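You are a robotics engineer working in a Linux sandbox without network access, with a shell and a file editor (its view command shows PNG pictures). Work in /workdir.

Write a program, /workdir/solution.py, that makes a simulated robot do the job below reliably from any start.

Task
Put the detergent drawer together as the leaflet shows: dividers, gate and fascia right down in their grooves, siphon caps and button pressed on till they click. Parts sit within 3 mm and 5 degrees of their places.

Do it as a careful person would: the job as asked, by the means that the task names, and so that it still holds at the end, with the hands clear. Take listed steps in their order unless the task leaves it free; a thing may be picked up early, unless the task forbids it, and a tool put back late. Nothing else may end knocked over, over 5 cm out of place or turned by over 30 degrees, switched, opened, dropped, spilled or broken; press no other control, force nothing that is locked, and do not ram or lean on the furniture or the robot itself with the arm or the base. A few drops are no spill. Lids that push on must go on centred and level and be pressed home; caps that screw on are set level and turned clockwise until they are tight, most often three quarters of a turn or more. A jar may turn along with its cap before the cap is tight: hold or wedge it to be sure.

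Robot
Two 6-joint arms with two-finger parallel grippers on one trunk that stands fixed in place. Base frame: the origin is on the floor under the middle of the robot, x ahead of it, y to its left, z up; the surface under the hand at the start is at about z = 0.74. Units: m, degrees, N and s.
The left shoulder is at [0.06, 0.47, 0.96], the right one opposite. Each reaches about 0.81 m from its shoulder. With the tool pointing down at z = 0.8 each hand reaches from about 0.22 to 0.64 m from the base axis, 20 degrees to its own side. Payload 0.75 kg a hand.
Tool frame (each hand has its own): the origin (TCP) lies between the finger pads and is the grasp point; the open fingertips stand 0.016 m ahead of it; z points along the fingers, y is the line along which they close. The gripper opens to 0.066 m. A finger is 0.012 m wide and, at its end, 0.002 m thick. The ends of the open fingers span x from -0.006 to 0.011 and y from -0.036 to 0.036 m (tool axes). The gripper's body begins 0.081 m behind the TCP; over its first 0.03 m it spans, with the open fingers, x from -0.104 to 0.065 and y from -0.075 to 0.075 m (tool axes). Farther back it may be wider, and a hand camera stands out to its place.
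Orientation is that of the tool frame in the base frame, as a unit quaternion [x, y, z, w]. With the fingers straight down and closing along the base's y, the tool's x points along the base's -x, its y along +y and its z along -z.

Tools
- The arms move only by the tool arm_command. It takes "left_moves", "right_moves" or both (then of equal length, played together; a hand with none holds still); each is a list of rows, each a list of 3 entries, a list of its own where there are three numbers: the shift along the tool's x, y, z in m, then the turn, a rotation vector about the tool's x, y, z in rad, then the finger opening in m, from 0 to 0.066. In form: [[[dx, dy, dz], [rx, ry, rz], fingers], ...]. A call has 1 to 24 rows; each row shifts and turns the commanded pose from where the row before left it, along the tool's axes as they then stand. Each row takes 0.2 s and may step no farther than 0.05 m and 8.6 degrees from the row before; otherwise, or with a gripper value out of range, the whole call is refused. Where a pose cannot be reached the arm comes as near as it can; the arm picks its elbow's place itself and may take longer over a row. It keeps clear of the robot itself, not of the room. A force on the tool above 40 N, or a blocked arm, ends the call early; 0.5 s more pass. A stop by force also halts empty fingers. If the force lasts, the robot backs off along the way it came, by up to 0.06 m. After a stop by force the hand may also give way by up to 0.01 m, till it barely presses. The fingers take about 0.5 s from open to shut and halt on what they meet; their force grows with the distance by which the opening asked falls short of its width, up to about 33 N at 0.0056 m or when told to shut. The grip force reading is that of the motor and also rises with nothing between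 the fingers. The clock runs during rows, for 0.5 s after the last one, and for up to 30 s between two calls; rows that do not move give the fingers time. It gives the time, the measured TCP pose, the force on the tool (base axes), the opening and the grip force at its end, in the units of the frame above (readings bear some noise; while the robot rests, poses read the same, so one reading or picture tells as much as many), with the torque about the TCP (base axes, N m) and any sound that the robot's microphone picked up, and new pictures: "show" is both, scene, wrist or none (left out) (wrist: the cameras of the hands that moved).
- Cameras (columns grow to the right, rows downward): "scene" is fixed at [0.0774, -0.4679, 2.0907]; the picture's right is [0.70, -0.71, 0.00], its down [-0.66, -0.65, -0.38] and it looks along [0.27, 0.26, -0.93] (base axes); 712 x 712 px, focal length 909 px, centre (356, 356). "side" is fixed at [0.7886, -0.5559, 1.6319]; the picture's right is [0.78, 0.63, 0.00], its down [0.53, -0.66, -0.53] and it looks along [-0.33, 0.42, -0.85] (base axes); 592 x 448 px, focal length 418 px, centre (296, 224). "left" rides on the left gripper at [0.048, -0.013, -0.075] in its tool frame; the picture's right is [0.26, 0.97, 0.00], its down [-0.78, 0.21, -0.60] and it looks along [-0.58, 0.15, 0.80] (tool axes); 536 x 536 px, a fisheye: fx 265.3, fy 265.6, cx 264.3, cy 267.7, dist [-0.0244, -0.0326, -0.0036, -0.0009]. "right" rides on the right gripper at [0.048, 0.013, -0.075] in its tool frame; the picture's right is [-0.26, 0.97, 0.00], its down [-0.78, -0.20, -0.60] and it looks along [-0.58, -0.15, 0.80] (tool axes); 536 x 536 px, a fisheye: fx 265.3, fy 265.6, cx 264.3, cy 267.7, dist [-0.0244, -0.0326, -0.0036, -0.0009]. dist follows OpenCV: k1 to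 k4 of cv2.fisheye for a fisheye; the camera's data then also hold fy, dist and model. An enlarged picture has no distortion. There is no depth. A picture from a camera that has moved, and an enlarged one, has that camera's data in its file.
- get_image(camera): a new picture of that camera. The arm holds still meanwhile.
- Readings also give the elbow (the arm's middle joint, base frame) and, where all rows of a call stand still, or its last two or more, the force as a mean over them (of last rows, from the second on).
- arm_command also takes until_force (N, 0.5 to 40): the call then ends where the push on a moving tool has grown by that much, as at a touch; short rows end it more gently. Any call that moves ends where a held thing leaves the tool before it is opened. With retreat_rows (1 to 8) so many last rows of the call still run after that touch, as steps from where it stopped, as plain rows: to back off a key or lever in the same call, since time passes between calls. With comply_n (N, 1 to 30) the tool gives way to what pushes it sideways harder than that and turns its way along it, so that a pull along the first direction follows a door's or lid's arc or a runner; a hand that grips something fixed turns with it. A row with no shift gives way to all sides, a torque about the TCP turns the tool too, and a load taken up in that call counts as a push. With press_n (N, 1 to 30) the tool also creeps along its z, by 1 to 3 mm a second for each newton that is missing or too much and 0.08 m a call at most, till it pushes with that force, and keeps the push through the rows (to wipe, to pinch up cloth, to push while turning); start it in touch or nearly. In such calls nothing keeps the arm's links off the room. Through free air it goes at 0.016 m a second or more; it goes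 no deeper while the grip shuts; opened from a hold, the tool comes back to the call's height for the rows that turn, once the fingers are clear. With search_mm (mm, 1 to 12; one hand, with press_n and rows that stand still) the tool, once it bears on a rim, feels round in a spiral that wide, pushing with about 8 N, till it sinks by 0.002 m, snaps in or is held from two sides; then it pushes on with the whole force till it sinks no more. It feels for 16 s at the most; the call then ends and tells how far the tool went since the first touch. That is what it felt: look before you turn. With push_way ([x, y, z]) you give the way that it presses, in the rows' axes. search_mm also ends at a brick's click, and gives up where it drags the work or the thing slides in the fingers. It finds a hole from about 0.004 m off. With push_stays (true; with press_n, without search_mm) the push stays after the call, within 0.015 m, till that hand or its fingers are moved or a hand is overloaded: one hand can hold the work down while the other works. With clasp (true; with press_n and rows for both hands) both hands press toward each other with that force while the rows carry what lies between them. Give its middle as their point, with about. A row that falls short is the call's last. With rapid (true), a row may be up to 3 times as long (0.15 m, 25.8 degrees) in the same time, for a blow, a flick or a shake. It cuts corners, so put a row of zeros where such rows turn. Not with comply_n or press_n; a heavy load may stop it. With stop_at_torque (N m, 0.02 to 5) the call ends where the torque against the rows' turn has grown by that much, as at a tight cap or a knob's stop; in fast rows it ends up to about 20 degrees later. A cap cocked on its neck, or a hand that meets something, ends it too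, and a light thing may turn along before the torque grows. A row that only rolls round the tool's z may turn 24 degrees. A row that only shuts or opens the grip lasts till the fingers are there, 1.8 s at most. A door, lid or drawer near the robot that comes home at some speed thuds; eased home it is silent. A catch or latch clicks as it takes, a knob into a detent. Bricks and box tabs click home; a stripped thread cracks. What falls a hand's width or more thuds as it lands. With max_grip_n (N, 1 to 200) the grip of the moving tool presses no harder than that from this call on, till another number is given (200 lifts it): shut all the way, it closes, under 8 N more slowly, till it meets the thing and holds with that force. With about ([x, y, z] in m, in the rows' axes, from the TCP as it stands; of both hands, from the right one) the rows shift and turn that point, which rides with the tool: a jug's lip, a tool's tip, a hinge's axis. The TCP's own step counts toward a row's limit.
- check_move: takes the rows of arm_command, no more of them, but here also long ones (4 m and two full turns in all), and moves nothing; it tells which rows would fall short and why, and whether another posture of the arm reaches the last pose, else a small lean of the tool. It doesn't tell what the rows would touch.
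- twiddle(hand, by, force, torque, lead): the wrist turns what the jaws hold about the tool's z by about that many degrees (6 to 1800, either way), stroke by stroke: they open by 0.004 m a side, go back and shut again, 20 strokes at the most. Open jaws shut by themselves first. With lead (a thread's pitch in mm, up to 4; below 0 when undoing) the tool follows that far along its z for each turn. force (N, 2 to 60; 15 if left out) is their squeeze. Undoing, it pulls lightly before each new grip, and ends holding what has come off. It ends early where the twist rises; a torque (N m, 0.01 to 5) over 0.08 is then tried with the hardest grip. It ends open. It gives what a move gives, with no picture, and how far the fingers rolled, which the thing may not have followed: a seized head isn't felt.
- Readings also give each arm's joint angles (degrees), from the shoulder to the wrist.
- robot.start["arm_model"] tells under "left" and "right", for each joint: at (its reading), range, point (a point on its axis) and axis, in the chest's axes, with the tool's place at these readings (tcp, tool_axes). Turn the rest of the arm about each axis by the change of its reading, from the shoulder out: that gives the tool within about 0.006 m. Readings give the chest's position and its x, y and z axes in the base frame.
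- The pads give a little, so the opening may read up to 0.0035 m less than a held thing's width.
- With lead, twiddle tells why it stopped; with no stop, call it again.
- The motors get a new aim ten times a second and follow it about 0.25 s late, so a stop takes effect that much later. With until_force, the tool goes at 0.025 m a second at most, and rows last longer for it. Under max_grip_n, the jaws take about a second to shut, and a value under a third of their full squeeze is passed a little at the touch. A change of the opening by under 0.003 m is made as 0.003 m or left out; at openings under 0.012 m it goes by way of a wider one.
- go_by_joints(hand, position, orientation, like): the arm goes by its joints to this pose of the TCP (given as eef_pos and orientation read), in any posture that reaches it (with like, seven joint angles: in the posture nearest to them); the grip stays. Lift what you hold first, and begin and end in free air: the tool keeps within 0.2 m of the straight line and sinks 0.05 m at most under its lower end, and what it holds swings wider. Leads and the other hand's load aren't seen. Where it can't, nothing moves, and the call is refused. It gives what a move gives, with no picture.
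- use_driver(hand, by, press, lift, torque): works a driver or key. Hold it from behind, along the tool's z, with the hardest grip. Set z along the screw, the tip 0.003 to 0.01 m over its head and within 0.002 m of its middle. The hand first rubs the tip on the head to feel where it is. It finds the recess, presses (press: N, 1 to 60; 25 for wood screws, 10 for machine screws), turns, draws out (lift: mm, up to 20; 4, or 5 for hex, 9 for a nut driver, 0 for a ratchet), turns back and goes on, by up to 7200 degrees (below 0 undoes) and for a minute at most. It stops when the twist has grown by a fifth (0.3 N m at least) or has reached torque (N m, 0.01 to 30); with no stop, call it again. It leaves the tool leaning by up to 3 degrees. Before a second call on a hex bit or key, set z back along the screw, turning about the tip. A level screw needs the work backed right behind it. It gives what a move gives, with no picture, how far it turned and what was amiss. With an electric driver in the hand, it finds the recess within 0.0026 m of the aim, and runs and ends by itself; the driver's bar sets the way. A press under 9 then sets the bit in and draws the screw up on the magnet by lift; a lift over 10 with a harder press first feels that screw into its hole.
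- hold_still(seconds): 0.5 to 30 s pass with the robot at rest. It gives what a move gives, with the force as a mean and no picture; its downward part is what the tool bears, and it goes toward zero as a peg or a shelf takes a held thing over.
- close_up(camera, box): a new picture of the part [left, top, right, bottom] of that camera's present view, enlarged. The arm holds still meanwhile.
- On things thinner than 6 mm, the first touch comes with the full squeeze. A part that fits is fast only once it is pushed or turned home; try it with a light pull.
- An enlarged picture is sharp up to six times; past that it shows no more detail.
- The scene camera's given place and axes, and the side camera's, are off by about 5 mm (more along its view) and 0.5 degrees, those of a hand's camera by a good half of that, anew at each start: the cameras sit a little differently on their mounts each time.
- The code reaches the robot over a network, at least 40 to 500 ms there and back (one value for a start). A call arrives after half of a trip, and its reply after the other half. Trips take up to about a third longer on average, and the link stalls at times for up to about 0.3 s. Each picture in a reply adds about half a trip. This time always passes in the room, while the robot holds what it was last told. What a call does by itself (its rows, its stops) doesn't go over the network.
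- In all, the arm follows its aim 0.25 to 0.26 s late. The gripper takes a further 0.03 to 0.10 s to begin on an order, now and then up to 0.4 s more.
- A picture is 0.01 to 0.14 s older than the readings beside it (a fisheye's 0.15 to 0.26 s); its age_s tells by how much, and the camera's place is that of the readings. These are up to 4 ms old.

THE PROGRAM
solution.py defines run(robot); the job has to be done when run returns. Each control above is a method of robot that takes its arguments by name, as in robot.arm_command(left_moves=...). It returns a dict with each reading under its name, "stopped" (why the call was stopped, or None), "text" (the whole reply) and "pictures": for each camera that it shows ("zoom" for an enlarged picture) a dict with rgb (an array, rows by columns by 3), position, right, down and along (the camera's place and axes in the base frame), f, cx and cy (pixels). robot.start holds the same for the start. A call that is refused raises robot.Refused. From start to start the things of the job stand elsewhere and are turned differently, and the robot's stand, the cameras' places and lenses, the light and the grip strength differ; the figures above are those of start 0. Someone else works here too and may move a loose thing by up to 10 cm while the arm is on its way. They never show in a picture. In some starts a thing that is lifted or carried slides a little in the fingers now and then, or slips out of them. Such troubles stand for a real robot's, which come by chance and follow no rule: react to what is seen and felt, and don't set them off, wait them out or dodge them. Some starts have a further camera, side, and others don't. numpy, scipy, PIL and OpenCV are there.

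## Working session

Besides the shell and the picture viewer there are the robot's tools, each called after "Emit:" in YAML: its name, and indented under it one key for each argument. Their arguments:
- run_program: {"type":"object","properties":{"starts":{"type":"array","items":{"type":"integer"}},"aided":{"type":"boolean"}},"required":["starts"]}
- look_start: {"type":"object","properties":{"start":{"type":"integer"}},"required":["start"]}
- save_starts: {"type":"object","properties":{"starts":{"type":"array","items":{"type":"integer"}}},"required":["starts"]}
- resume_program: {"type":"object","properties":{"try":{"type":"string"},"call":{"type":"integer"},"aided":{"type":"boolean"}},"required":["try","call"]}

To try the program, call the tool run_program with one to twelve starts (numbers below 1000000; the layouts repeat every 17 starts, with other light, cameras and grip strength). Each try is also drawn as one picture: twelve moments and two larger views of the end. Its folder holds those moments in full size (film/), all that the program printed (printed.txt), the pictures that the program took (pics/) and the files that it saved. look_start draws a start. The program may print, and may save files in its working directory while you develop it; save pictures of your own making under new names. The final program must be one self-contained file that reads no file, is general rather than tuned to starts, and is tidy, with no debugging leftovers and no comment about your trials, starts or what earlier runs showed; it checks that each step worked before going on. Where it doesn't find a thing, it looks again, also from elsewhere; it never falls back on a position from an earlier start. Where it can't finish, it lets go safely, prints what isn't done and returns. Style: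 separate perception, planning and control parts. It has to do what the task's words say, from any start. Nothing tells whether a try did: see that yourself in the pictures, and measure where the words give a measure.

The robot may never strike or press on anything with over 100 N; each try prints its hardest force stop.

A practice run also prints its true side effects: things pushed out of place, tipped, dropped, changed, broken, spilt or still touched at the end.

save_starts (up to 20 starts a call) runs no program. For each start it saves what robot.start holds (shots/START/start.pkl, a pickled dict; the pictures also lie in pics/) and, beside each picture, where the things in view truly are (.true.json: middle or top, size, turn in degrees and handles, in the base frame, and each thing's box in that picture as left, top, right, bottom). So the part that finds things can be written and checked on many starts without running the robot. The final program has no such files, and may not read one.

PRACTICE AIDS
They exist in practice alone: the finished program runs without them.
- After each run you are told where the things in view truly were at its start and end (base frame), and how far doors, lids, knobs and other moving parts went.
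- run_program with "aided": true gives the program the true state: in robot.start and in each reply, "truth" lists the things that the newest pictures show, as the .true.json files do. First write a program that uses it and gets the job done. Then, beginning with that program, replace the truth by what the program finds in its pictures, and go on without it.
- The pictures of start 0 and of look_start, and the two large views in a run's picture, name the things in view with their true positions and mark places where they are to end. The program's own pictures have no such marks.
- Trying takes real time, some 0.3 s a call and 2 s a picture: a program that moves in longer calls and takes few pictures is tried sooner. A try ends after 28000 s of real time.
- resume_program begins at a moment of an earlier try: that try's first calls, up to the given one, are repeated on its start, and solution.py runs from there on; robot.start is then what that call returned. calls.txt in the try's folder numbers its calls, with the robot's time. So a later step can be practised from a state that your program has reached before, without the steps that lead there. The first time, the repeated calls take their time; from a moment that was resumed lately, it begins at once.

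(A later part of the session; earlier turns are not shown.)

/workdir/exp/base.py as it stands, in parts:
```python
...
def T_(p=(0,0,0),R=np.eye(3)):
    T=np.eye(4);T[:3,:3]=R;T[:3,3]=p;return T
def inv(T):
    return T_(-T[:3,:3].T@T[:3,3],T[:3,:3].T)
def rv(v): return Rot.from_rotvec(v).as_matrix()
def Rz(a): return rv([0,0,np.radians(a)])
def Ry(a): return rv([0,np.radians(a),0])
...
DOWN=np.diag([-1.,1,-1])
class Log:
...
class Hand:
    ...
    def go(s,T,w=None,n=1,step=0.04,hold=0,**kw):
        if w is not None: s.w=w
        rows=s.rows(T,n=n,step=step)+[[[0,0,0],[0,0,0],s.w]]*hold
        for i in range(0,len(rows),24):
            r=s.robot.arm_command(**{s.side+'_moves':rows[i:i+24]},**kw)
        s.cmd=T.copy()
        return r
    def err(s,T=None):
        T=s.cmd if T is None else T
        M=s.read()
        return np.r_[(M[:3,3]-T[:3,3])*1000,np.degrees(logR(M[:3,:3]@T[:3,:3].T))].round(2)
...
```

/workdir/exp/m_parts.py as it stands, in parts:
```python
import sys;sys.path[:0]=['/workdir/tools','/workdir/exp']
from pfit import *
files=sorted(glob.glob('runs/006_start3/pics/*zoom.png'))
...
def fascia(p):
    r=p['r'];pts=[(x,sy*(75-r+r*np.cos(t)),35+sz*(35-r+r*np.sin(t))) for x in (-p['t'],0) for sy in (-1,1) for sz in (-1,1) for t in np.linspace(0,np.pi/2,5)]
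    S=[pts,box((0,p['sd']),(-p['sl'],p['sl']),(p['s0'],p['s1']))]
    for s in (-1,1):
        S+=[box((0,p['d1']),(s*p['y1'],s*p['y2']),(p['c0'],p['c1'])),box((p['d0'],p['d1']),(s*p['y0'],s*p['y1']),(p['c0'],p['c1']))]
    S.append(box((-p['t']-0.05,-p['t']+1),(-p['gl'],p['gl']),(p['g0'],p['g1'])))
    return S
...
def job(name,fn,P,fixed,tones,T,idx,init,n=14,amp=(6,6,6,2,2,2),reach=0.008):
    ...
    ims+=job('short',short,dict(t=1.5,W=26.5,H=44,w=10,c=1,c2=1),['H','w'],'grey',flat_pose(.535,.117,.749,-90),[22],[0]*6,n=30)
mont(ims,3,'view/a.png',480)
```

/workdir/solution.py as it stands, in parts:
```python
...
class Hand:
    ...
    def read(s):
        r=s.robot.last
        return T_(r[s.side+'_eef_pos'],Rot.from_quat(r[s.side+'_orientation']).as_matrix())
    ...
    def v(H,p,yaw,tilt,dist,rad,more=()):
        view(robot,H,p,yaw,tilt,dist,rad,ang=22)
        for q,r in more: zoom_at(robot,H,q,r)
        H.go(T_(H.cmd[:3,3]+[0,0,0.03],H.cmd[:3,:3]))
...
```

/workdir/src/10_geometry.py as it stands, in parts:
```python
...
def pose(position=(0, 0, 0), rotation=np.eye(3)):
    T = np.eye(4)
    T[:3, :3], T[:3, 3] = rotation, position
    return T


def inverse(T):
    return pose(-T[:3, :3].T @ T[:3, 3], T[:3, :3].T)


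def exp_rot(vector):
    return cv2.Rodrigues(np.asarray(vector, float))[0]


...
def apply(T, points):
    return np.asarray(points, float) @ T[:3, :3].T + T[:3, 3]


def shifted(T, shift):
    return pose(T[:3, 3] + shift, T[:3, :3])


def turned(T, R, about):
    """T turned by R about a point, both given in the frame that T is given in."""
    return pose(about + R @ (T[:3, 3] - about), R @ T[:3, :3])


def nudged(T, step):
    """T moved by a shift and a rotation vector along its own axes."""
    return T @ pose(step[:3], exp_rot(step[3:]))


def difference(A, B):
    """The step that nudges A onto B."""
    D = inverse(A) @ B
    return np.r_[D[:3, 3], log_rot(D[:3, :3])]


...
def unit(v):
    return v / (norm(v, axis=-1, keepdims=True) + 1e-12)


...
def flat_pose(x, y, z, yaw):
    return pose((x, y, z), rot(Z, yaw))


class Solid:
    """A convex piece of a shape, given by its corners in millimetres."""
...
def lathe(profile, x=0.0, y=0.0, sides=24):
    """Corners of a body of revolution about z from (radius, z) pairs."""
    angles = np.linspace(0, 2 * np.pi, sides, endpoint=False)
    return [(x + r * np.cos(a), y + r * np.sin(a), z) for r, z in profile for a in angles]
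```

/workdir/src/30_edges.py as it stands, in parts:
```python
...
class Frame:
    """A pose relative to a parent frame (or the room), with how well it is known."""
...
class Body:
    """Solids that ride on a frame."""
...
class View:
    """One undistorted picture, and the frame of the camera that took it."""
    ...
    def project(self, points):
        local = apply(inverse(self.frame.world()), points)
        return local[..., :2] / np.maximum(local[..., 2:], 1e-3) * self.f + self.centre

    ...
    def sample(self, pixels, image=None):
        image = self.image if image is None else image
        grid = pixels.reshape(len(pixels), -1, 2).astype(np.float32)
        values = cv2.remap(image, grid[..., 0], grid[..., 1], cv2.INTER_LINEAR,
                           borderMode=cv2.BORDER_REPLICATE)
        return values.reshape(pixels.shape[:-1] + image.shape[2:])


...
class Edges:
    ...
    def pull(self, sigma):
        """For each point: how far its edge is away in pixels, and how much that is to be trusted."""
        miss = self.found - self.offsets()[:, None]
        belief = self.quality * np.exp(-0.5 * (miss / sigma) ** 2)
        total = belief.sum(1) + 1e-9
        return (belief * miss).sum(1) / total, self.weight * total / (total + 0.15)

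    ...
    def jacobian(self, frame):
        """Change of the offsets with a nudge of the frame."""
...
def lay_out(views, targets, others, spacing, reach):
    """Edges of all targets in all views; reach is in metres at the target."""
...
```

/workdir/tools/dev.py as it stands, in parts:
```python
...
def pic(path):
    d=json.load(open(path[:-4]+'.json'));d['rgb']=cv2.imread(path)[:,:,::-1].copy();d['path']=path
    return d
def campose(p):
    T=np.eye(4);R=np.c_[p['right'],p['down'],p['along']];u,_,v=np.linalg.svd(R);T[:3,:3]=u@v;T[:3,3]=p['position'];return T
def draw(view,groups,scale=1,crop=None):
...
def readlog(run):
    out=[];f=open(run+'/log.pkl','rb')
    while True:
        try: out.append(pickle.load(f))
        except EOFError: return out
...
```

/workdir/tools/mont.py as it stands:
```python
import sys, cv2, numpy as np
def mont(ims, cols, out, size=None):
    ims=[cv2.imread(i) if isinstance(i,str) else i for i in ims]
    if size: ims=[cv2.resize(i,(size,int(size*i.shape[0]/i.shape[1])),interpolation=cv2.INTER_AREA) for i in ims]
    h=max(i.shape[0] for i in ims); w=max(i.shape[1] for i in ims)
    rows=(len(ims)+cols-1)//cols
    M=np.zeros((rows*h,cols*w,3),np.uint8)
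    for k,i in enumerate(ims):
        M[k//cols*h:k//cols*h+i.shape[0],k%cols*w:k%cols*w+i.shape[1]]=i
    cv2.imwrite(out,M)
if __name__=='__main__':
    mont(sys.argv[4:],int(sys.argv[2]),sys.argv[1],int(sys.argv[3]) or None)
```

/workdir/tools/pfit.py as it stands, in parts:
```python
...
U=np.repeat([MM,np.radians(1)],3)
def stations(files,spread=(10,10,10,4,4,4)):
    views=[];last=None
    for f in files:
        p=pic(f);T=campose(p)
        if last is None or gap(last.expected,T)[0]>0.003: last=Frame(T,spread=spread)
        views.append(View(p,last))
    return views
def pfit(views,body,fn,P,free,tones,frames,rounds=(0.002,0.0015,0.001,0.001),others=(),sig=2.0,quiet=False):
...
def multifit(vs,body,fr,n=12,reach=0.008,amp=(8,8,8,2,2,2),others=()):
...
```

View /workdir/view/a.png

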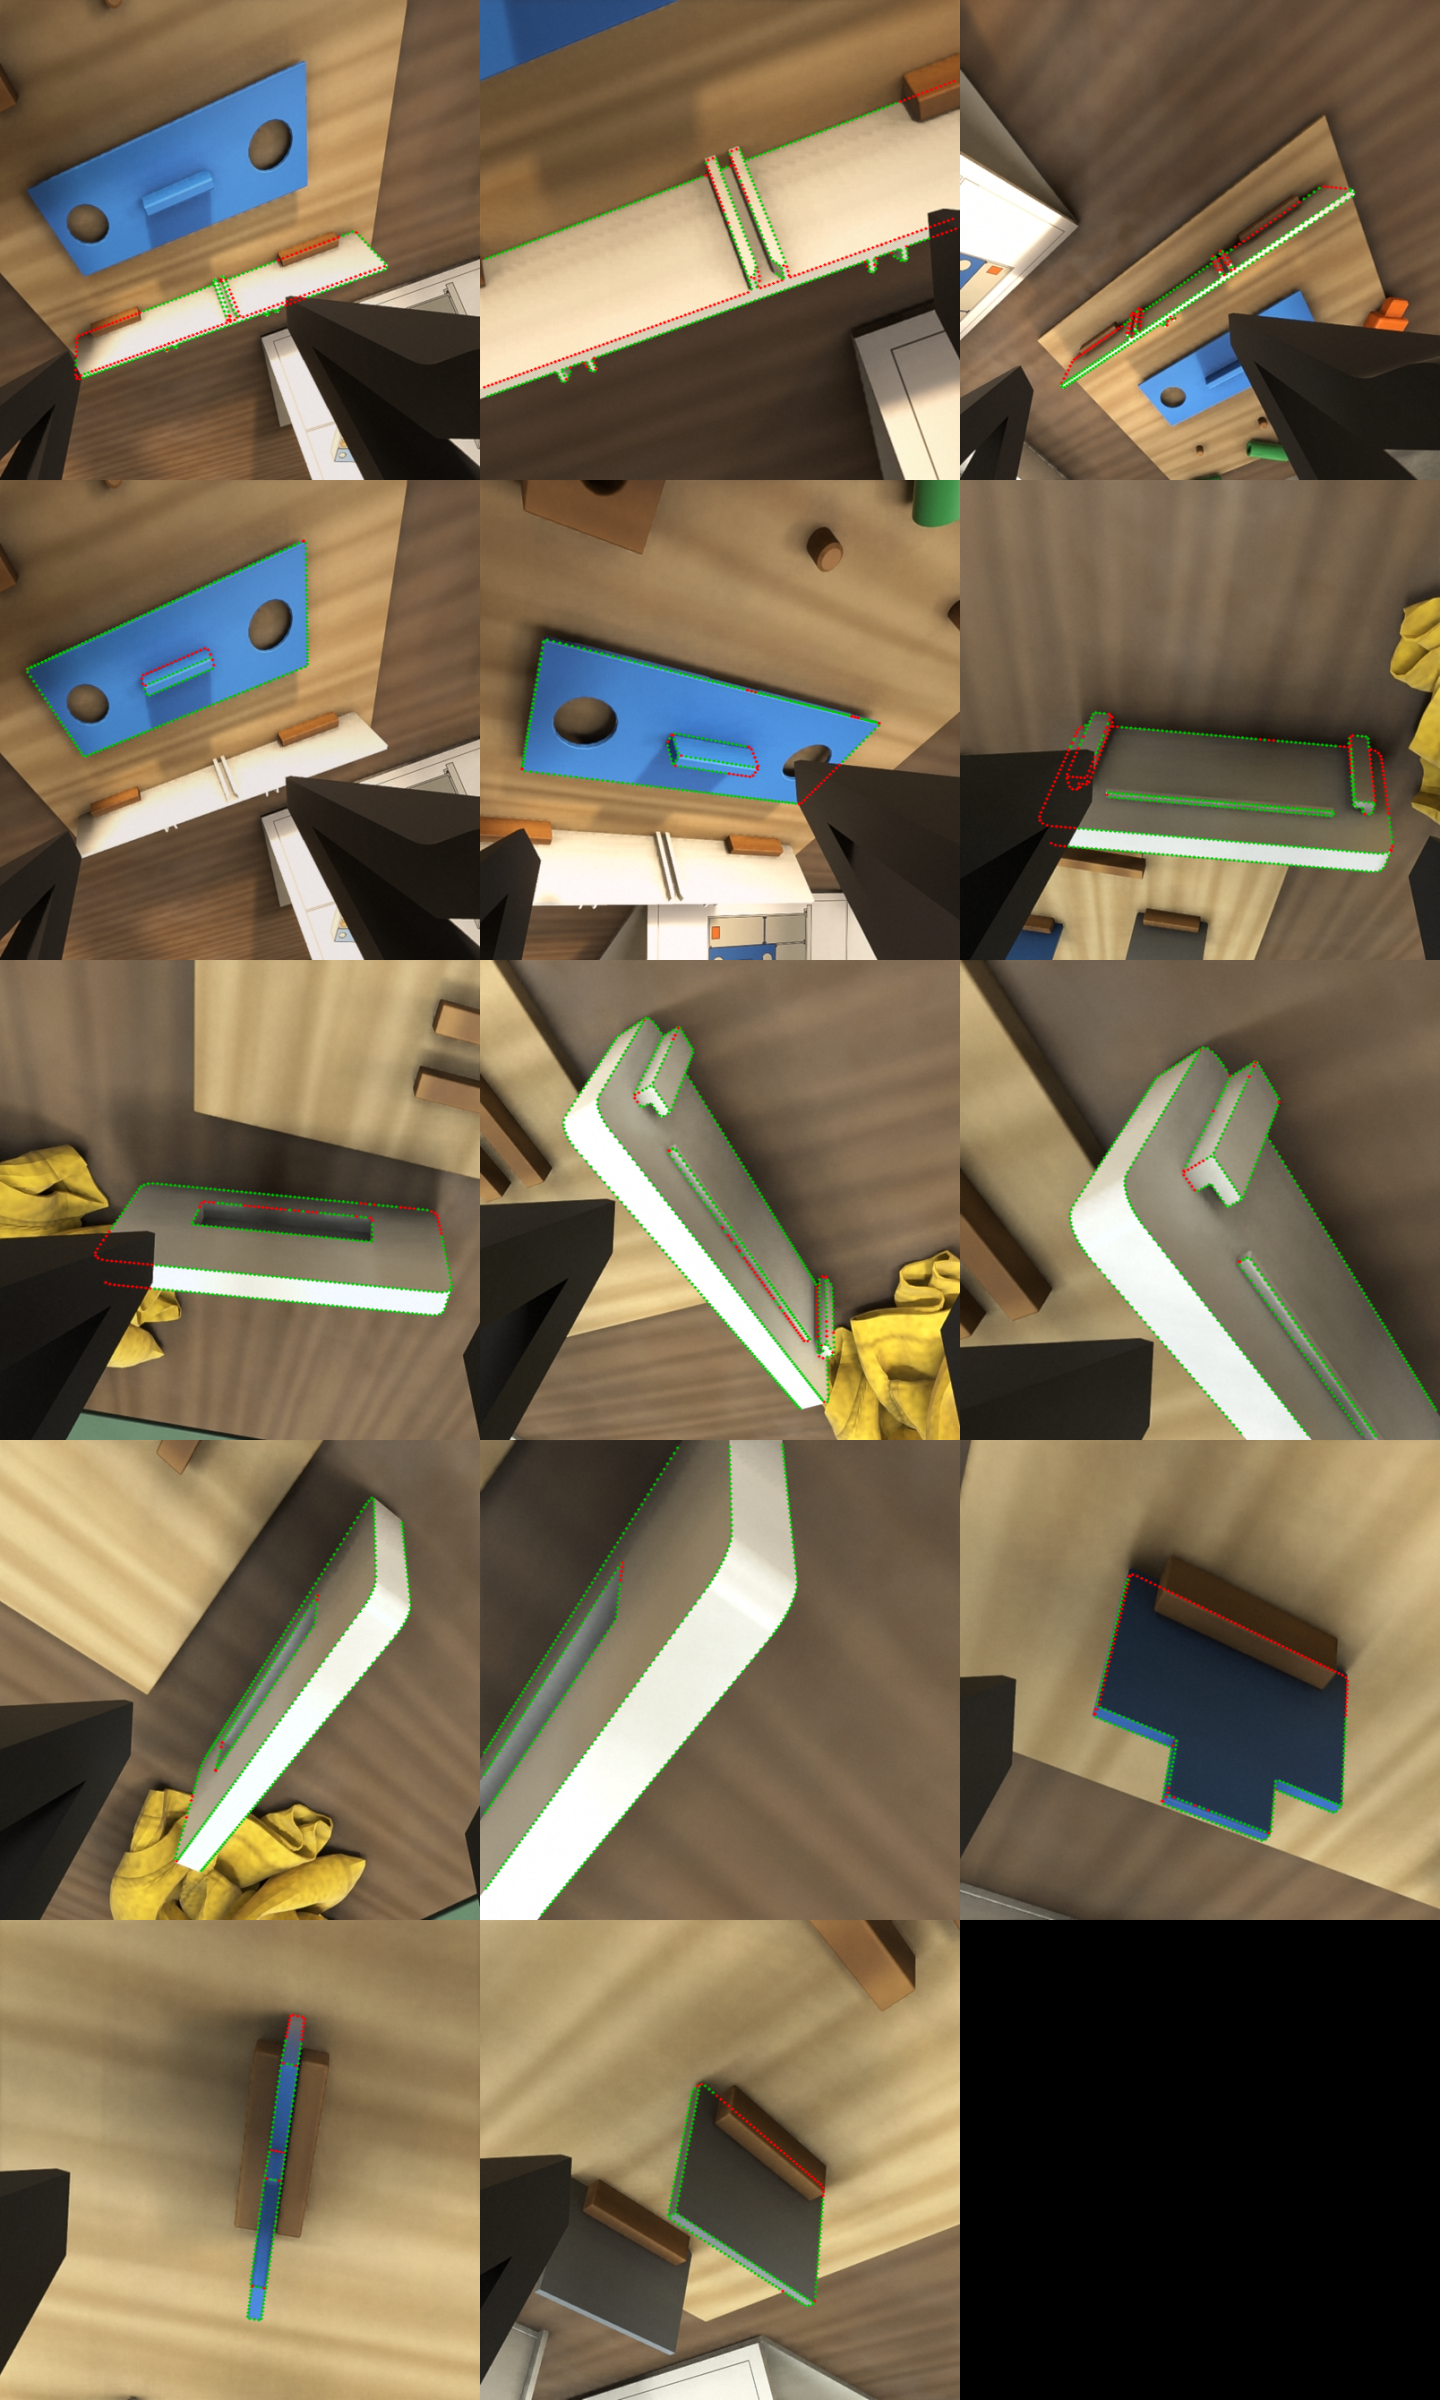

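```bash
cd /workdir
cat > exp/m_parts2.py <<'E'
import sys;sys.path[:0]=['/workdir/tools','/workdir/exp']
sys.argv=['','']
src=open('exp/m_parts.py').read().replace("mont(ims,3,'view/a.png',480)","");exec(src)
def lying(c,yaw,h,axis):
    return pose(c,rot(Z,yaw)@rot(axis,90))@pose((0,0,-h/2))
def best(name,fn,P,fixed,tone,cands,idx):
    views=stations([files[i] for i in idx]);res=[]
    for T in cands:
        body=Body([Solid(s,tone) for s in fn(P)],Frame(T));v=views[0];v.frame.T=nudged(v.frame.expected,np.array([0,2,-5,1,-1,5])*U)
        res.append(multifit([v],body,v.frame,n=10,reach=0.012))
    print(np.round(res,2));return job(name,fn,P,fixed,tone,cands[int(np.argmax(res))],idx,[0,0,-5,0,-1,5],n=25,reach=0.012)
P=dict(r=1.5,z1=12,H=26,a=4,b=6,c=1,c2=1)
ims+=best('button',button,P,['H'],'orange',[lying((.445,-.557,.757),-63+k*90,.026,Y) for k in range(4)],[8,9,10])
ims+=best('cap',cap,dict(r=8,H=40,c=1.5,r2=6.5),['H'],'green',[lying((.356,-.342,.757),-94+k*90,.04,Y) for k in range(4)],[11,12])
def sboard(p):
    S=[box((-125,125),(-120,120),(p['z0'],p['h']))]
    for x in (p['x1'],p['x2']):
        for s in (-1,1): S.append(box((x-p['l'],x+p['l']),(p['y']+s*p['g'],p['y']+s*p['w']),(p['h'],p['hh'])))
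    for x in (p['p1'],p['p2']): S.append(lathe([(p['r'],p['h']),(p['r'],p['ph'])],x,p['py'],12))
    S.append(box((p['bx']-p['b'],p['bx']+p['b']),(p['by']-p['b'],p['by']+p['b']),(p['h'],p['bh'])))
    return S
ims+=job('sb',sboard,dict(z0=0,h=9,x1=-70,x2=70,l=18,y=85,g=1.8,w=10,hh=19,p1=-70,p2=-10,py=-70,r=3.5,ph=19,bx=70,by=-70,b=15,bh=22),['z0','h'],['wood']+['peg']*7,flat_pose(.471,-.437,.74,-91),[0,2,3,5,7,13],[0,0,-5,0,-1,5],n=20,reach=0.015)[1::2]
mont(ims,4,'view/a.png',400)
E
time python3 exp/m_parts2.py
cat > exp/armerr.py <<'E'
import sys;sys.path[:0]=['/workdir/tools','/workdir/exp']
from pfit import *
from scipy.optimize import least_squares
log=readlog('runs/005_start3');st=log[0][2];M=st['arm_model']['right']
def fk(q):
    T=np.eye(4)
    for j in range(7):
        if j==2: continue
        T=T@turned(np.eye(4),rot(unit(np.array(M['axis'][j])),q[j]-M['at'][j]),np.array(M['point'][j]))
    return pose((0,0,.96))@T@pose(M['tcp'],np.array(M['tool_axes']).T)
TT=lambda r:pose(r['right_eef_pos'],Rotation.from_quat(r['right_orientation']).as_matrix())
Xc=inverse(TT(st))@campose(st['pictures']['right'])
P,fr=pickle.load(open('exp/drawer2.pkl','rb'))
Q=[]
for e,T in fr:
    r=min((l[2] for l in log if 'right_eef_pos' in l[2]),key=lambda r:gap(TT(r)@Xc,e)[0]);Q.append(r['right_joint angles'])
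    print(np.array(Q[-1]),difference(e@inverse(Xc),T@inverse(Xc))/U)
def res(x,use):
    x=x*use;out=[]
    for q,(e,T) in zip(Q,fr):
        q=np.array(q);dq=np.insert(x[:6],2,0)
        pred=nudged(fk(q+dq)@inverse(fk(q))@e@inverse(Xc),x[6:12]*U)@Xc
        pred=turned(shifted(pred,x[12:15]*MM),exp_rot(x[15:18]*U[3]),np.array([.459,-.142,.74]))
        out.append(difference(pred,T)/U*[1,1,1,3,3,3])
    return np.r_[np.ravel(out),x*0.05]
for nm,use in (('joints',[1]*6+[1,1,1,0,0,0]+[1,1,0,0,0,0]),('joints+tool',[1]*12+[1,1,0,0,0,0]),('tool+base',[0]*6+[1]*12),('all',[1]*18)):
    s=least_squares(res,np.zeros(18),args=(np.array(use),));r=s.fun[:-18].reshape(-1,6)/[1,1,1,3,3,3]
    print(nm,s.x*use,'\n   rms',r.std(0))
print(r)
E
python3 exp/armerr.py
```

```text
[0.18 0.05 0.47 0.07]
button
r=1.90(0.05) z1=12.04(0.05) a=4.02(0.06) b=6.04(0.03) c=2.05(0.13) c2=1.22(0.08)
scores [0.49, 0.6, 0.55]
   [ 18.374   8.411  -2.452   2.482 -11.226  24.273]
   [ 38.505  -7.06   -4.835  -6.817 -20.74   14.211]
   [ 39.651  -0.959   1.847   0.097 -21.129  16.563]
[0.56 0.13 0.52 0.11]
cap
r=8.03(0.23) c=1.58(0.14) r2=6.53(0.44)
scores [0.54, 0.56]
   [-16.375   3.66    0.863  -0.297   1.809  -1.761]
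   [ 0.915  1.224 -3.057 -1.802  1.786 -4.485]
sb
x1=-71.21(0.70) x2=71.65(0.79) l=16.52(0.62) y=84.58(0.18) g=1.84(0.16) w=9.92(0.15) hh=21.71(0.35) p1=-70.40(0.44) p2=-9.44(0.60) py=-70.71(0.29) r=3.92(0.15) ph=17.63(0.61) bx=70.25(0.48) by=-70.85(0.28) b=15.00(0.14) bh=22.03(0.43)
scores [0.54, 0.59, 0.5, 0.49, 0.24, 0.4]
   [ 8.58  25.543 31.385  1.268 -1.548  6.453]
   [ 6.171 -5.786 -5.282 -3.439 -3.939  1.181]
   [ 4.01  -4.957 -6.389 -4.63  -1.172  2.941]
   [ 11.131  15.089 -18.314  -2.067  -5.989   2.878]
   [ 2.222  5.126 -4.032  1.933 -1.899  6.214]
[39.9 28.1  0.  75.7  0.1 76.4 39.9] [ 2.515 -1.056 -5.352 -2.866  3.17   3.481]
[ 36.3  33.3   0.   67.1   0.1  79.6 -54. ] [ 5.301  2.114 -5.043 -3.289 -3.193  3.195]
[ 42.4  36.7   0.   61.1   0.   82.3 132.3] [-0.587 -3.665 -4.191  1.949  1.972  2.905]
[37.  21.1  0.  83.2  0.1 76.4 37. ] [ 3.296 -1.509 -4.962 -3.338  2.894  3.416]
[ 35.4  11.5   0.  109.2   5.   40.3 -12.8] [ 3.485 -3.798 -5.41  -2.811 -0.06   5.67 ]
[  43.5   33.1    0.    67.4   -9.1   75.1 -114.2] [ 2.898  6.717 -2.328  0.659 -4.225  3.473]
[44.  34.4  0.  83.3  7.3 69.5 40.8] [ 2.7   -1.122 -7.028 -2.679  3.03   3.987]
[ 46.1  26.3   0.   98.9   5.2  46.4 -27.3] [ 6.558 -1.514 -5.726 -3.069 -1.083  5.386]
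[31.7 35.7  0.  79.9  0.1 64.1 91.3] [ 2.711  1.497 -7.73   0.963  0.683  4.015]
[ 43.2  26.2   0.  102.2   0.2  52.1  73.1] [-0.495 -2.394 -4.941 -0.384  3.266  5.078]
[33.5 46.   0.  62.2 -6.8 58.2 26.7] [ 2.839 -4.105 -4.013 -3.111  1.584  4.547]
[25.6 41.8  0.  74.7  1.5 49.9 -5.1] [ 2.648 -3.606 -5.619 -3.296 -0.046  5.239]
[ 40.2  38.    0.   78.3   6.5  50.  -23.6] [ 6.739 -2.768 -7.844 -3.261 -1.754  5.391]
joints [  0.029   0.536  -0.97    3.963   0.844   2.617   3.68    0.196  -4.494   0.      0.      0.      6.543 -13.52    0.      0.      0.      0.   ] 
   rms [1.255 1.61  1.346 0.807 0.302 0.158]
joints+tool [ -0.133   0.458  -0.83    3.899   1.16    6.308   2.875   0.516  -4.823  -0.442  -0.56   -3.827   6.489 -11.604   0.      0.      0.      0.   ] 
   rms [1.266 1.551 1.334 0.758 0.295 0.152]
tool+base [ 0.    -0.    -0.    -0.     0.    -0.     2.172  0.156 -7.866 -0.571 -0.384  4.286 -4.924  1.636 -2.458  1.925  2.147  0.25 ] 
   rms [2.887 2.668 2.69  0.954 0.661 0.486]
all [ -1.581  -1.7    -1.029   4.056   1.535   7.772   2.981   0.368  -7.486  -0.487  -0.53   -5.133  -7.107  -6.296 -23.317  -1.366   1.449   1.619] 
   rms [1.189 1.553 1.298 0.696 0.317 0.206]
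[[ 1.311  1.954  1.252  0.626 -0.066 -0.058]
 [ 0.116 -0.733  0.234 -0.154  0.066 -0.045]
 [-2.981  0.605  1.774  0.463  0.755  0.342]
 [-0.692  0.916  1.18   0.646  0.275  0.113]
 [ 1.35   0.442  0.429  0.182 -0.276 -0.008]
 [ 1.293 -1.878 -0.436  0.122 -0.173 -0.382]
 [ 0.977  1.113  0.296  0.38  -0.206 -0.014]
 [ 0.65  -0.027  0.222 -0.044 -0.467 -0.26 ]
 [-0.829 -4.082 -3.316 -2.038  0.227 -0.157]
 [ 0.168  1.47   0.554  0.447 -0.262 -0.134]
 [-1.172  1.222  0.44   0.11   0.32   0.067]
 [ 0.293 -0.409 -0.98   0.089  0.053  0.346]
 [-0.484 -0.587 -1.667 -0.829 -0.245  0.189]]
real	0m10.999s
user	0m11.560s
sys	0m0.060s
```

View /workdir/view/a.png

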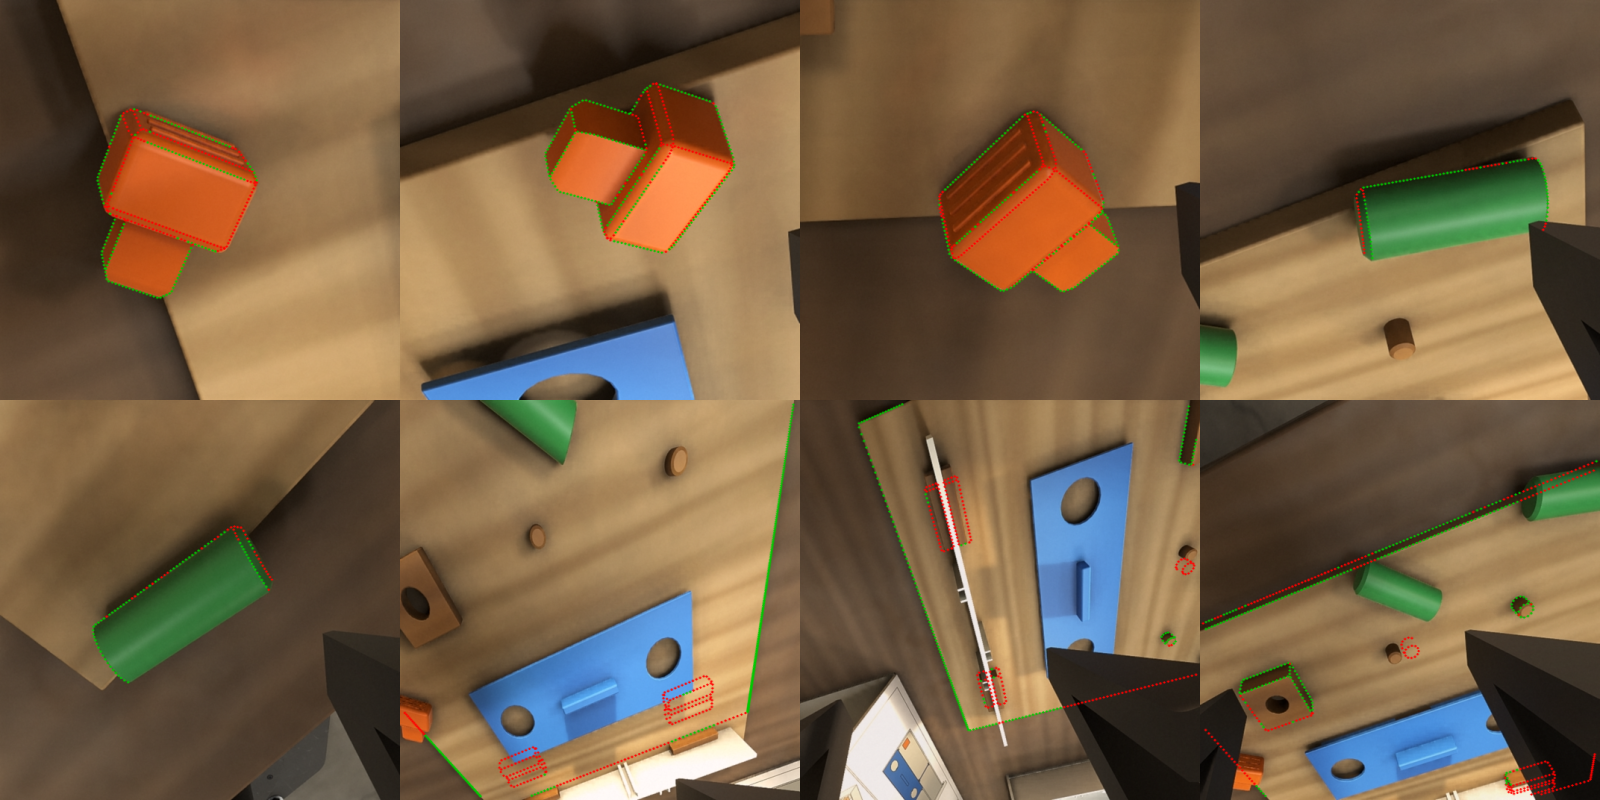

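```bash
cd /workdir
cat > exp/e4.py <<'E'
def szoom(robot,P,rad):
    c=robot.start['pictures']['scene'];q=(inv(campose(c))@np.r_[P,1])[:3];u=q[:2]/q[2]*c['f']+[c['cx'],c['cy']];h=rad*c['f']/q[2]
    return robot.close_up(camera='scene',box=[int(u[0]-h),int(u[1]-h),int(u[0]+h),int(u[1]+h)])
def run(robot):
    robot=Log(robot);R=Hand(robot,'right');L=Hand(robot,'left')
    L.go(T_([0.2,0.45,1.05],DOWN));R.go(T_([0.2,-0.45,1.05],DOWN))
    szoom(robot,(0.5,0.22,0.75),0.16);szoom(robot,(0.49,-0.338,0.75),0.16)
    for H,y in ((R,-0.1),(L,0.2)):
        H.go(T_([0.53,y,0.92],Ry(-30)@DOWN),hold=5)
        for w in (0.066,0.045,0.025,0.01,0.0):
            H.go(H.cmd,w=w,hold=4)
            robot.close_up(camera=H.side,box=[160,130,370,340])
            robot.close_up(camera=H.side,box=[0,0,536,536])
        H.go(T_([0.2,-0.45 if H is R else 0.45,1.05],DOWN),w=0.066)
    base=Rz(60)@Ry(-90)@DOWN
    R.go(T_([0.42,0.0,1.0],Rz(60)@Ry(-45)@DOWN))
    for roll,w in ((0,0.066),(0,0.0),(90,0.02)):
        T=T_([0.44,0.1,1.12],base@Rz(roll));R.go(T,w=w,hold=4);print(R.err())
        szoom(robot,(T@[0,0,-0.1,1])[:3],0.15)
    R.go(T_([0.42,-0.1,0.9],DOWN))
    rng=np.random.default_rng(0)
    for i in range(30):
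        R.go(T_(np.array([0.42,-0.1,0.9])+rng.normal(size=3)*0.015,rv(rng.normal(size=3)*0.06)@DOWN),n=2)
        R.go(R.cmd);
E
cat exp/base.py exp/e4.py > solution.py
```

```text
(no output)
```

Emit:
run_program:
  starts: [1]

```text
start 1: the program ran to its end; ended at 123 s after 106 calls; force stops 0; side effects: none; picture: runs/007_start1/film.png
truly, at the start (base frame, m): detergent drawer middle [0.469, -0.045, 0.764], turned 58.0 degrees; long divider middle [0.574, -0.352, 0.771], turned -99.0 degrees; short divider middle [0.55, 0.217, 0.771], turned -88.0 degrees; short divider middle [0.553, 0.152, 0.771], turned -88.0 degrees; liquid gate middle [0.442, 0.18, 0.776], turned -88.0 degrees; softener cover middle [0.495, -0.339, 0.759], turned -99.0 degrees; drawer fascia middle [0.498, 0.283, 0.784], turned -88.0 degrees; siphon cap middle [0.372, -0.262, 0.754], turned 176.0 degrees; siphon cap middle [0.386, -0.297, 0.757], turned 26.0 degrees; release button middle [0.355, -0.371, 0.754], turned -66.0 degrees; divider board middle [0.5, 0.22, 0.75], turned -88.0 degrees; siphon board middle [0.49, -0.338, 0.751], turned -99.0 degrees
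truly, at the end (base frame, m): detergent drawer middle [0.469, -0.045, 0.764], turned 58.0 degrees; long divider middle [0.574, -0.352, 0.771], turned -99.0 degrees; short divider middle [0.55, 0.217, 0.771], turned -88.0 degrees; short divider middle [0.553, 0.152, 0.771], turned -88.0 degrees; liquid gate middle [0.442, 0.18, 0.776], turned -88.0 degrees; softener cover middle [0.495, -0.339, 0.759], turned -99.0 degrees; drawer fascia middle [0.498, 0.283, 0.784], turned -88.0 degrees; siphon cap middle [0.372, -0.262, 0.754], turned 176.0 degrees; siphon cap middle [0.386, -0.297, 0.757], turned 26.0 degrees; release button middle [0.355, -0.371, 0.754], turned -66.0 degrees; siphon board middle [0.49, -0.338, 0.751], turned -99.0 degrees; drawer leaflet middle [0.783, -0.132, 0.873], turned -87.0 degrees; divider board middle [0.5, 0.22, 0.75], turned -88.0 degrees
[ 1.1  -2.4  -0.9  -0.72  0.43 -0.02]
[ 0.7  -1.9   0.4  -0.33  0.09 -0.02]
[ 0.8  -1.4   1.3  -0.06  0.1  -0.1 ]
```

```bash
cd /workdir; cat > exp/grip.py <<'E'
import sys;sys.path[:0]=['/workdir/tools','/workdir/exp']
from pfit import *
files=sorted(glob.glob('runs/007_start1/pics/*zoom.png'));log=readlog('runs/007_start1')
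TT=lambda r:pose(r['right_eef_pos'],Rotation.from_quat(r['right_orientation']).as_matrix())
tools=[];last=None
for n,kw,r,t in log:
    if 'right_eef_pos' in r: last=r
    if n=='close_up': tools.append(TT(last))
ims=[]
for k,ax in ((-3,1),(-2,1),(-1,0)):
    p=pic(files[k]);v=View(p,Frame(campose(p)))
    a,z=np.meshgrid(np.arange(-130,130,0.5),np.arange(-260,40,0.5));P=np.zeros(a.shape+(3,));P[...,ax]=a;P[...,2]=z
    im=v.sample(v.project(apply(tools[k],P*MM)),v.rgb[:,:,::-1].copy());im=(255*(im/255.)**0.6).astype(np.uint8)
    for g in range(-120,130,20): cv2.line(im,((g+130)*2,0),((g+130)*2,600),(0,255,255) if g else (0,0,255),1)
    for g in range(-260,40,20): cv2.line(im,(0,(g+260)*2),(520,(g+260)*2),(0,255,255) if g else (0,0,255),1)
    im0=v.sample(v.project(apply(tools[k],P*MM)),v.rgb[:,:,::-1].copy());im0=(255*(im0/255.)**0.6).astype(np.uint8)
    ims.append(cv2.addWeighted(im,0.3,im0,0.7,0))
mont(ims,3,'view/a.png')
E
python3 exp/grip.py
```

```text
(no output)
```

View /workdir/view/a.png

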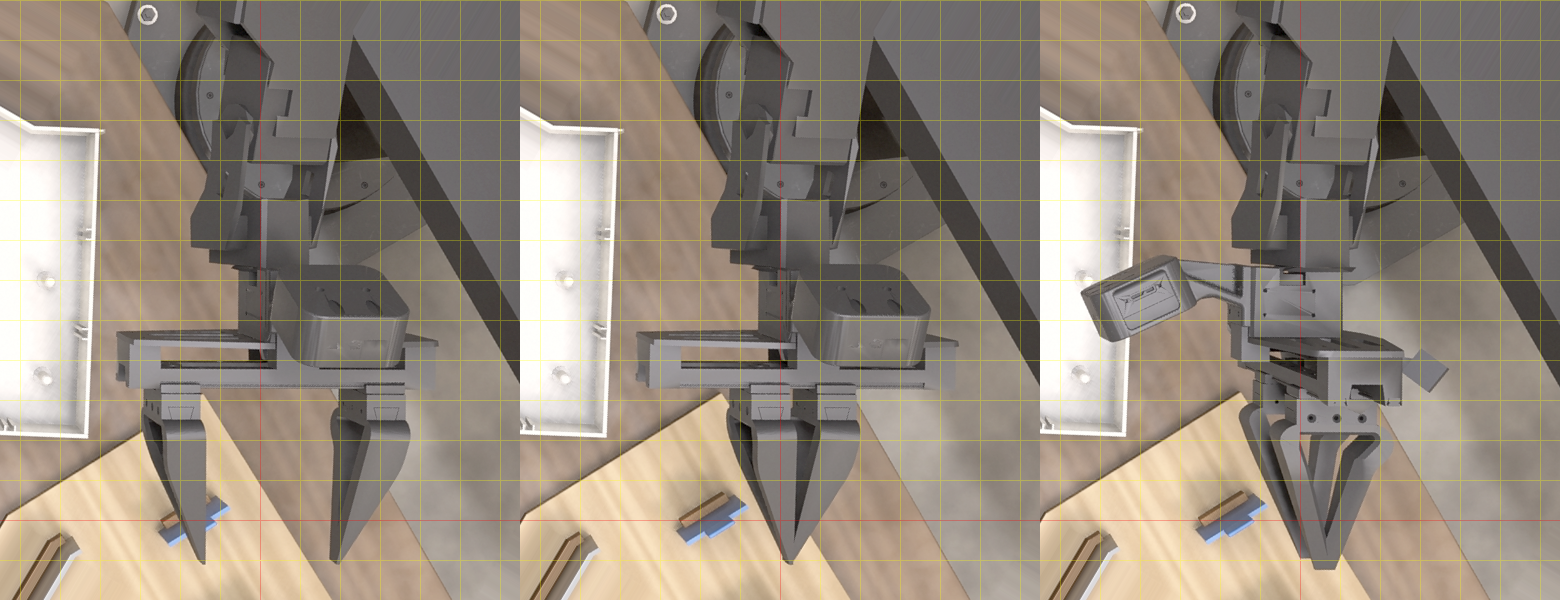

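```bash
cd /workdir; cat > exp/m_finger.py <<'E'
import sys;sys.path[:0]=['/workdir/tools','/workdir/exp']
from pfit import *
files=sorted(glob.glob('runs/007_start1/pics/*zoom.png'));log=readlog('runs/007_start1')
Z_=[];last=None
for n,kw,r,t in log:
    if 'right_eef_pos' in r: last=r
    if n=='close_up': Z_.append((kw,last))
def finger(p,s):
    return [[(x,s*y,16) for x in (p['x0'],p['x1']) for y in (p['y0'],p['y1'])]+[(x,s*y,-44) for x in (p['X0'],p['X1']) for y in (p['Y0'],p['Y1'])]]
P=dict(x0=-6,x1=6,y0=0,y1=2,X0=-27,X1=27,Y0=0,Y1=22);free=list(P)
pairs=[];mounts={}
for side in ('right','left'):
    st=log[0][2];Xc=inverse(pose(st[side+'_eef_pos'],Rotation.from_quat(st[side+'_orientation']).as_matrix()))@campose(st['pictures'][side])
    cam=mounts[side]=Frame(Xc,spread=(3,3,3,.3,.3,.3))
    for f,(kw,r) in zip(files,Z_):
        if kw['camera']==side and kw['box'][0]==160:
            v=View(pic(f),cam);w=r[side+'_width'];print(w,end=' ')
            pairs.append((v,[(s,Frame(pose((0,s*w/2,0)))) for s in (-1,1)]))
frames=list(mounts.values());P0=dict(P);P=dict(P)
for reach in (0.005,0.004,0.002,0.001,0.001):
    groups=[]
    for v,fs in pairs:
        B=[Body([Solid(finger(P,s)[0],'peg')],f) for s,f in fs]
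        for b,(s,f) in zip(B,fs): b.s=s
        groups+=lay_out([v],B,[],5,reach)
    for g in groups:
        keep=g.outline&(g.points[:,2]>-0.025);g.weight=g.weight*keep
        ix=g.body.solids[0].edges[g.source[:,1]]
        def pts(p):
            V=np.array(finger(p,g.body.s)[0])*MM;return V[ix[:,0]]*(1-g.share[:,None])+V[ix[:,1]]*g.share[:,None]
        g.dP=np.stack([(pts({**P,k:P[k]+.01})-pts(P))/.01 for k in free],-1)
    n=12;N=n+len(free)
    for share in (.5,.4,.3,.2,.15,.1):
        H=np.zeros((N,N));G=np.zeros(N)
        for g in groups:
            s=max(share*g.reach,.9*g.pitch);miss,tr=g.pull(s)
            J=np.hstack([g.jacobian(f) for f in frames]+[np.einsum('ni,nik->nk',g.jacobian(g.body.frame)[:,:3],g.dP)])
            tr=tr/s**2/4;H+=(J*tr[:,None]).T@J;G+=J.T@(tr*miss)
        for k,f in enumerate(frames):
            b=slice(6*k,6*k+6);H[b,b]+=f.information;G[b]-=f.information@difference(f.expected,f.T)
        for k,nm in enumerate(free):
            sg=0.05 if nm=='x0' else 3;H[n+k,n+k]+=1/sg**2;G[n+k]-=(P[nm]-P0[nm])/sg**2
        d=np.linalg.solve(H,G)
        for k,f in enumerate(frames): f.T=nudged(f.T,d[6*k:6*k+6])
        for k,nm in enumerate(free): P[nm]+=d[n+k]
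        for g in groups: g.points=g.points+g.dP@d[n:]
sd=np.sqrt(np.diag(np.linalg.inv(H)))
print(' '.join(f'{k}={P[k]:.2f}({s:.2f})' for k,s in zip(free,sd[n:])))
for k,f in enumerate(frames): print(f.expected[:3,3],(f.T[:3,3]-f.expected[:3,3])/MM,difference(f.expected,f.T)/U,sd[6*k:6*k+6]/U)
mont([draw(pairs[k][0],groups) for k in (0,2,4,5,8,9)],3,'view/a.png',440)
E
python3 exp/m_finger.py
cat > exp/fric.py <<'E'
import sys;sys.path[:0]=['/workdir/tools','/workdir/exp']
from pfit import *
def ik(T):
    W=T[:3,3]-0.2*T[:3,2]-[0.06,-0.47,0.96];q1=np.arctan2(W[1],W[0]);r=np.hypot(*W[:2]);d=norm(W);l1,l2=0.30594,0.3
    a=np.arctan2(r,W[2])-np.arccos((l1*l1+d*d-l2*l2)/(2*l1*d));b=np.arctan2(r,W[2])+np.arccos((l2*l2+d*d-l1*l1)/(2*l2*d))
    F=exp_rot(Z*q1)@exp_rot(Y*b);e=Rotation.from_matrix(F.T@T[:3,:3]).as_euler('ZYZ',degrees=True)
    return np.r_[np.degrees([q1,a-np.radians(11.31),b-a+np.radians(11.31)]),e]
TT=lambda r:pose(r['right_eef_pos'],Rotation.from_quat(r['right_orientation']).as_matrix())
log=readlog('runs/007_start1');C=TT(log[0][2]);out=[]
for n,kw,r,t in log:
    if n=='arm_command' and 'right_moves' in kw:
        for a,b,w in kw['right_moves']: C=nudged(C,np.r_[a,b])
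        out.append((ik(C),np.delete(r['right_joint angles'],2),ik(TT(r))))
A=np.array(out[-60:]);print('ik check',np.abs(A[:,1]-A[:,2]).max(0))
e=A[:,2]-A[:,0];mv=np.sign(A[2::2,0]-A[1:-1:2,2])
for k in (0,1):
    E=e[2+k::2];print('mean',E.mean(0),'trail',(-E*mv).mean(0),'sd',(E+mv*(-E*mv).mean(0)).std(0))
for i in range(2,14,2): print(A[i,0]-A[i-1,2],e[i])
E
python3 exp/fric.py
```

```text
0.066 0.045 0.025 0.01 0.0 0.066 0.045 0.025 0.01 0.0 x0=-5.99(0.05) x1=4.07(0.12) y0=-0.03(0.04) y1=1.63(0.12) X0=-26.69(0.50) X1=16.41(0.32) Y0=5.74(0.12) Y1=27.46(0.43)
[ 0.048  0.012 -0.074] [-3.789 -1.055 -2.852] [-0.06   4.858  0.059 -0.373  0.025  0.411] [0.19  0.372 0.218 0.204 0.101 0.052]
[ 0.049 -0.012 -0.075] [-3.799 -2.168  3.7  ] [-3.067  0.284  4.831  0.423 -0.153 -0.214] [0.181 0.36  0.207 0.205 0.1   0.051]
ik check [0.087 0.313 0.385 0.189 0.248 0.177]
mean [-0.052  0.366 -0.104  0.176  0.276 -0.04 ] trail [0.045 0.877 0.645 0.218 0.356 0.227] sd [0.107 0.221 0.404 0.167 0.35  0.197]
mean [-0.051  0.373 -0.111  0.184  0.275 -0.054] trail [0.034 0.8   0.445 0.118 0.228 0.183] sd [0.101 0.194 0.33  0.142 0.287 0.172]
[  1.358   8.009 -11.983  -3.988   6.12    2.662] [-0.177 -0.619  0.836  0.364 -0.355 -0.411]
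[  2.813 -10.73   21.134   1.149 -11.247   4.779] [ 0.053  1.377 -0.891  0.069  0.755 -0.261]
[-3.854  2.254 -8.803  4.842 -0.468 -7.384] [ 0.188 -0.616  0.922 -0.457 -0.077  0.604]
[ 0.087  4.581 -6.117 -5.335  7.513  1.827] [-0.127 -0.649  0.73   0.52  -0.334 -0.153]
[ 0.024 -6.461 10.064  5.04  -5.427 -1.697] [-0.038  1.195 -0.456 -0.052  0.379 -0.067]
[ 0.119 -5.122  4.525 -1.143 -6.475 -3.544] [-0.113  1.031 -0.173  0.036  0.156  0.491]
```

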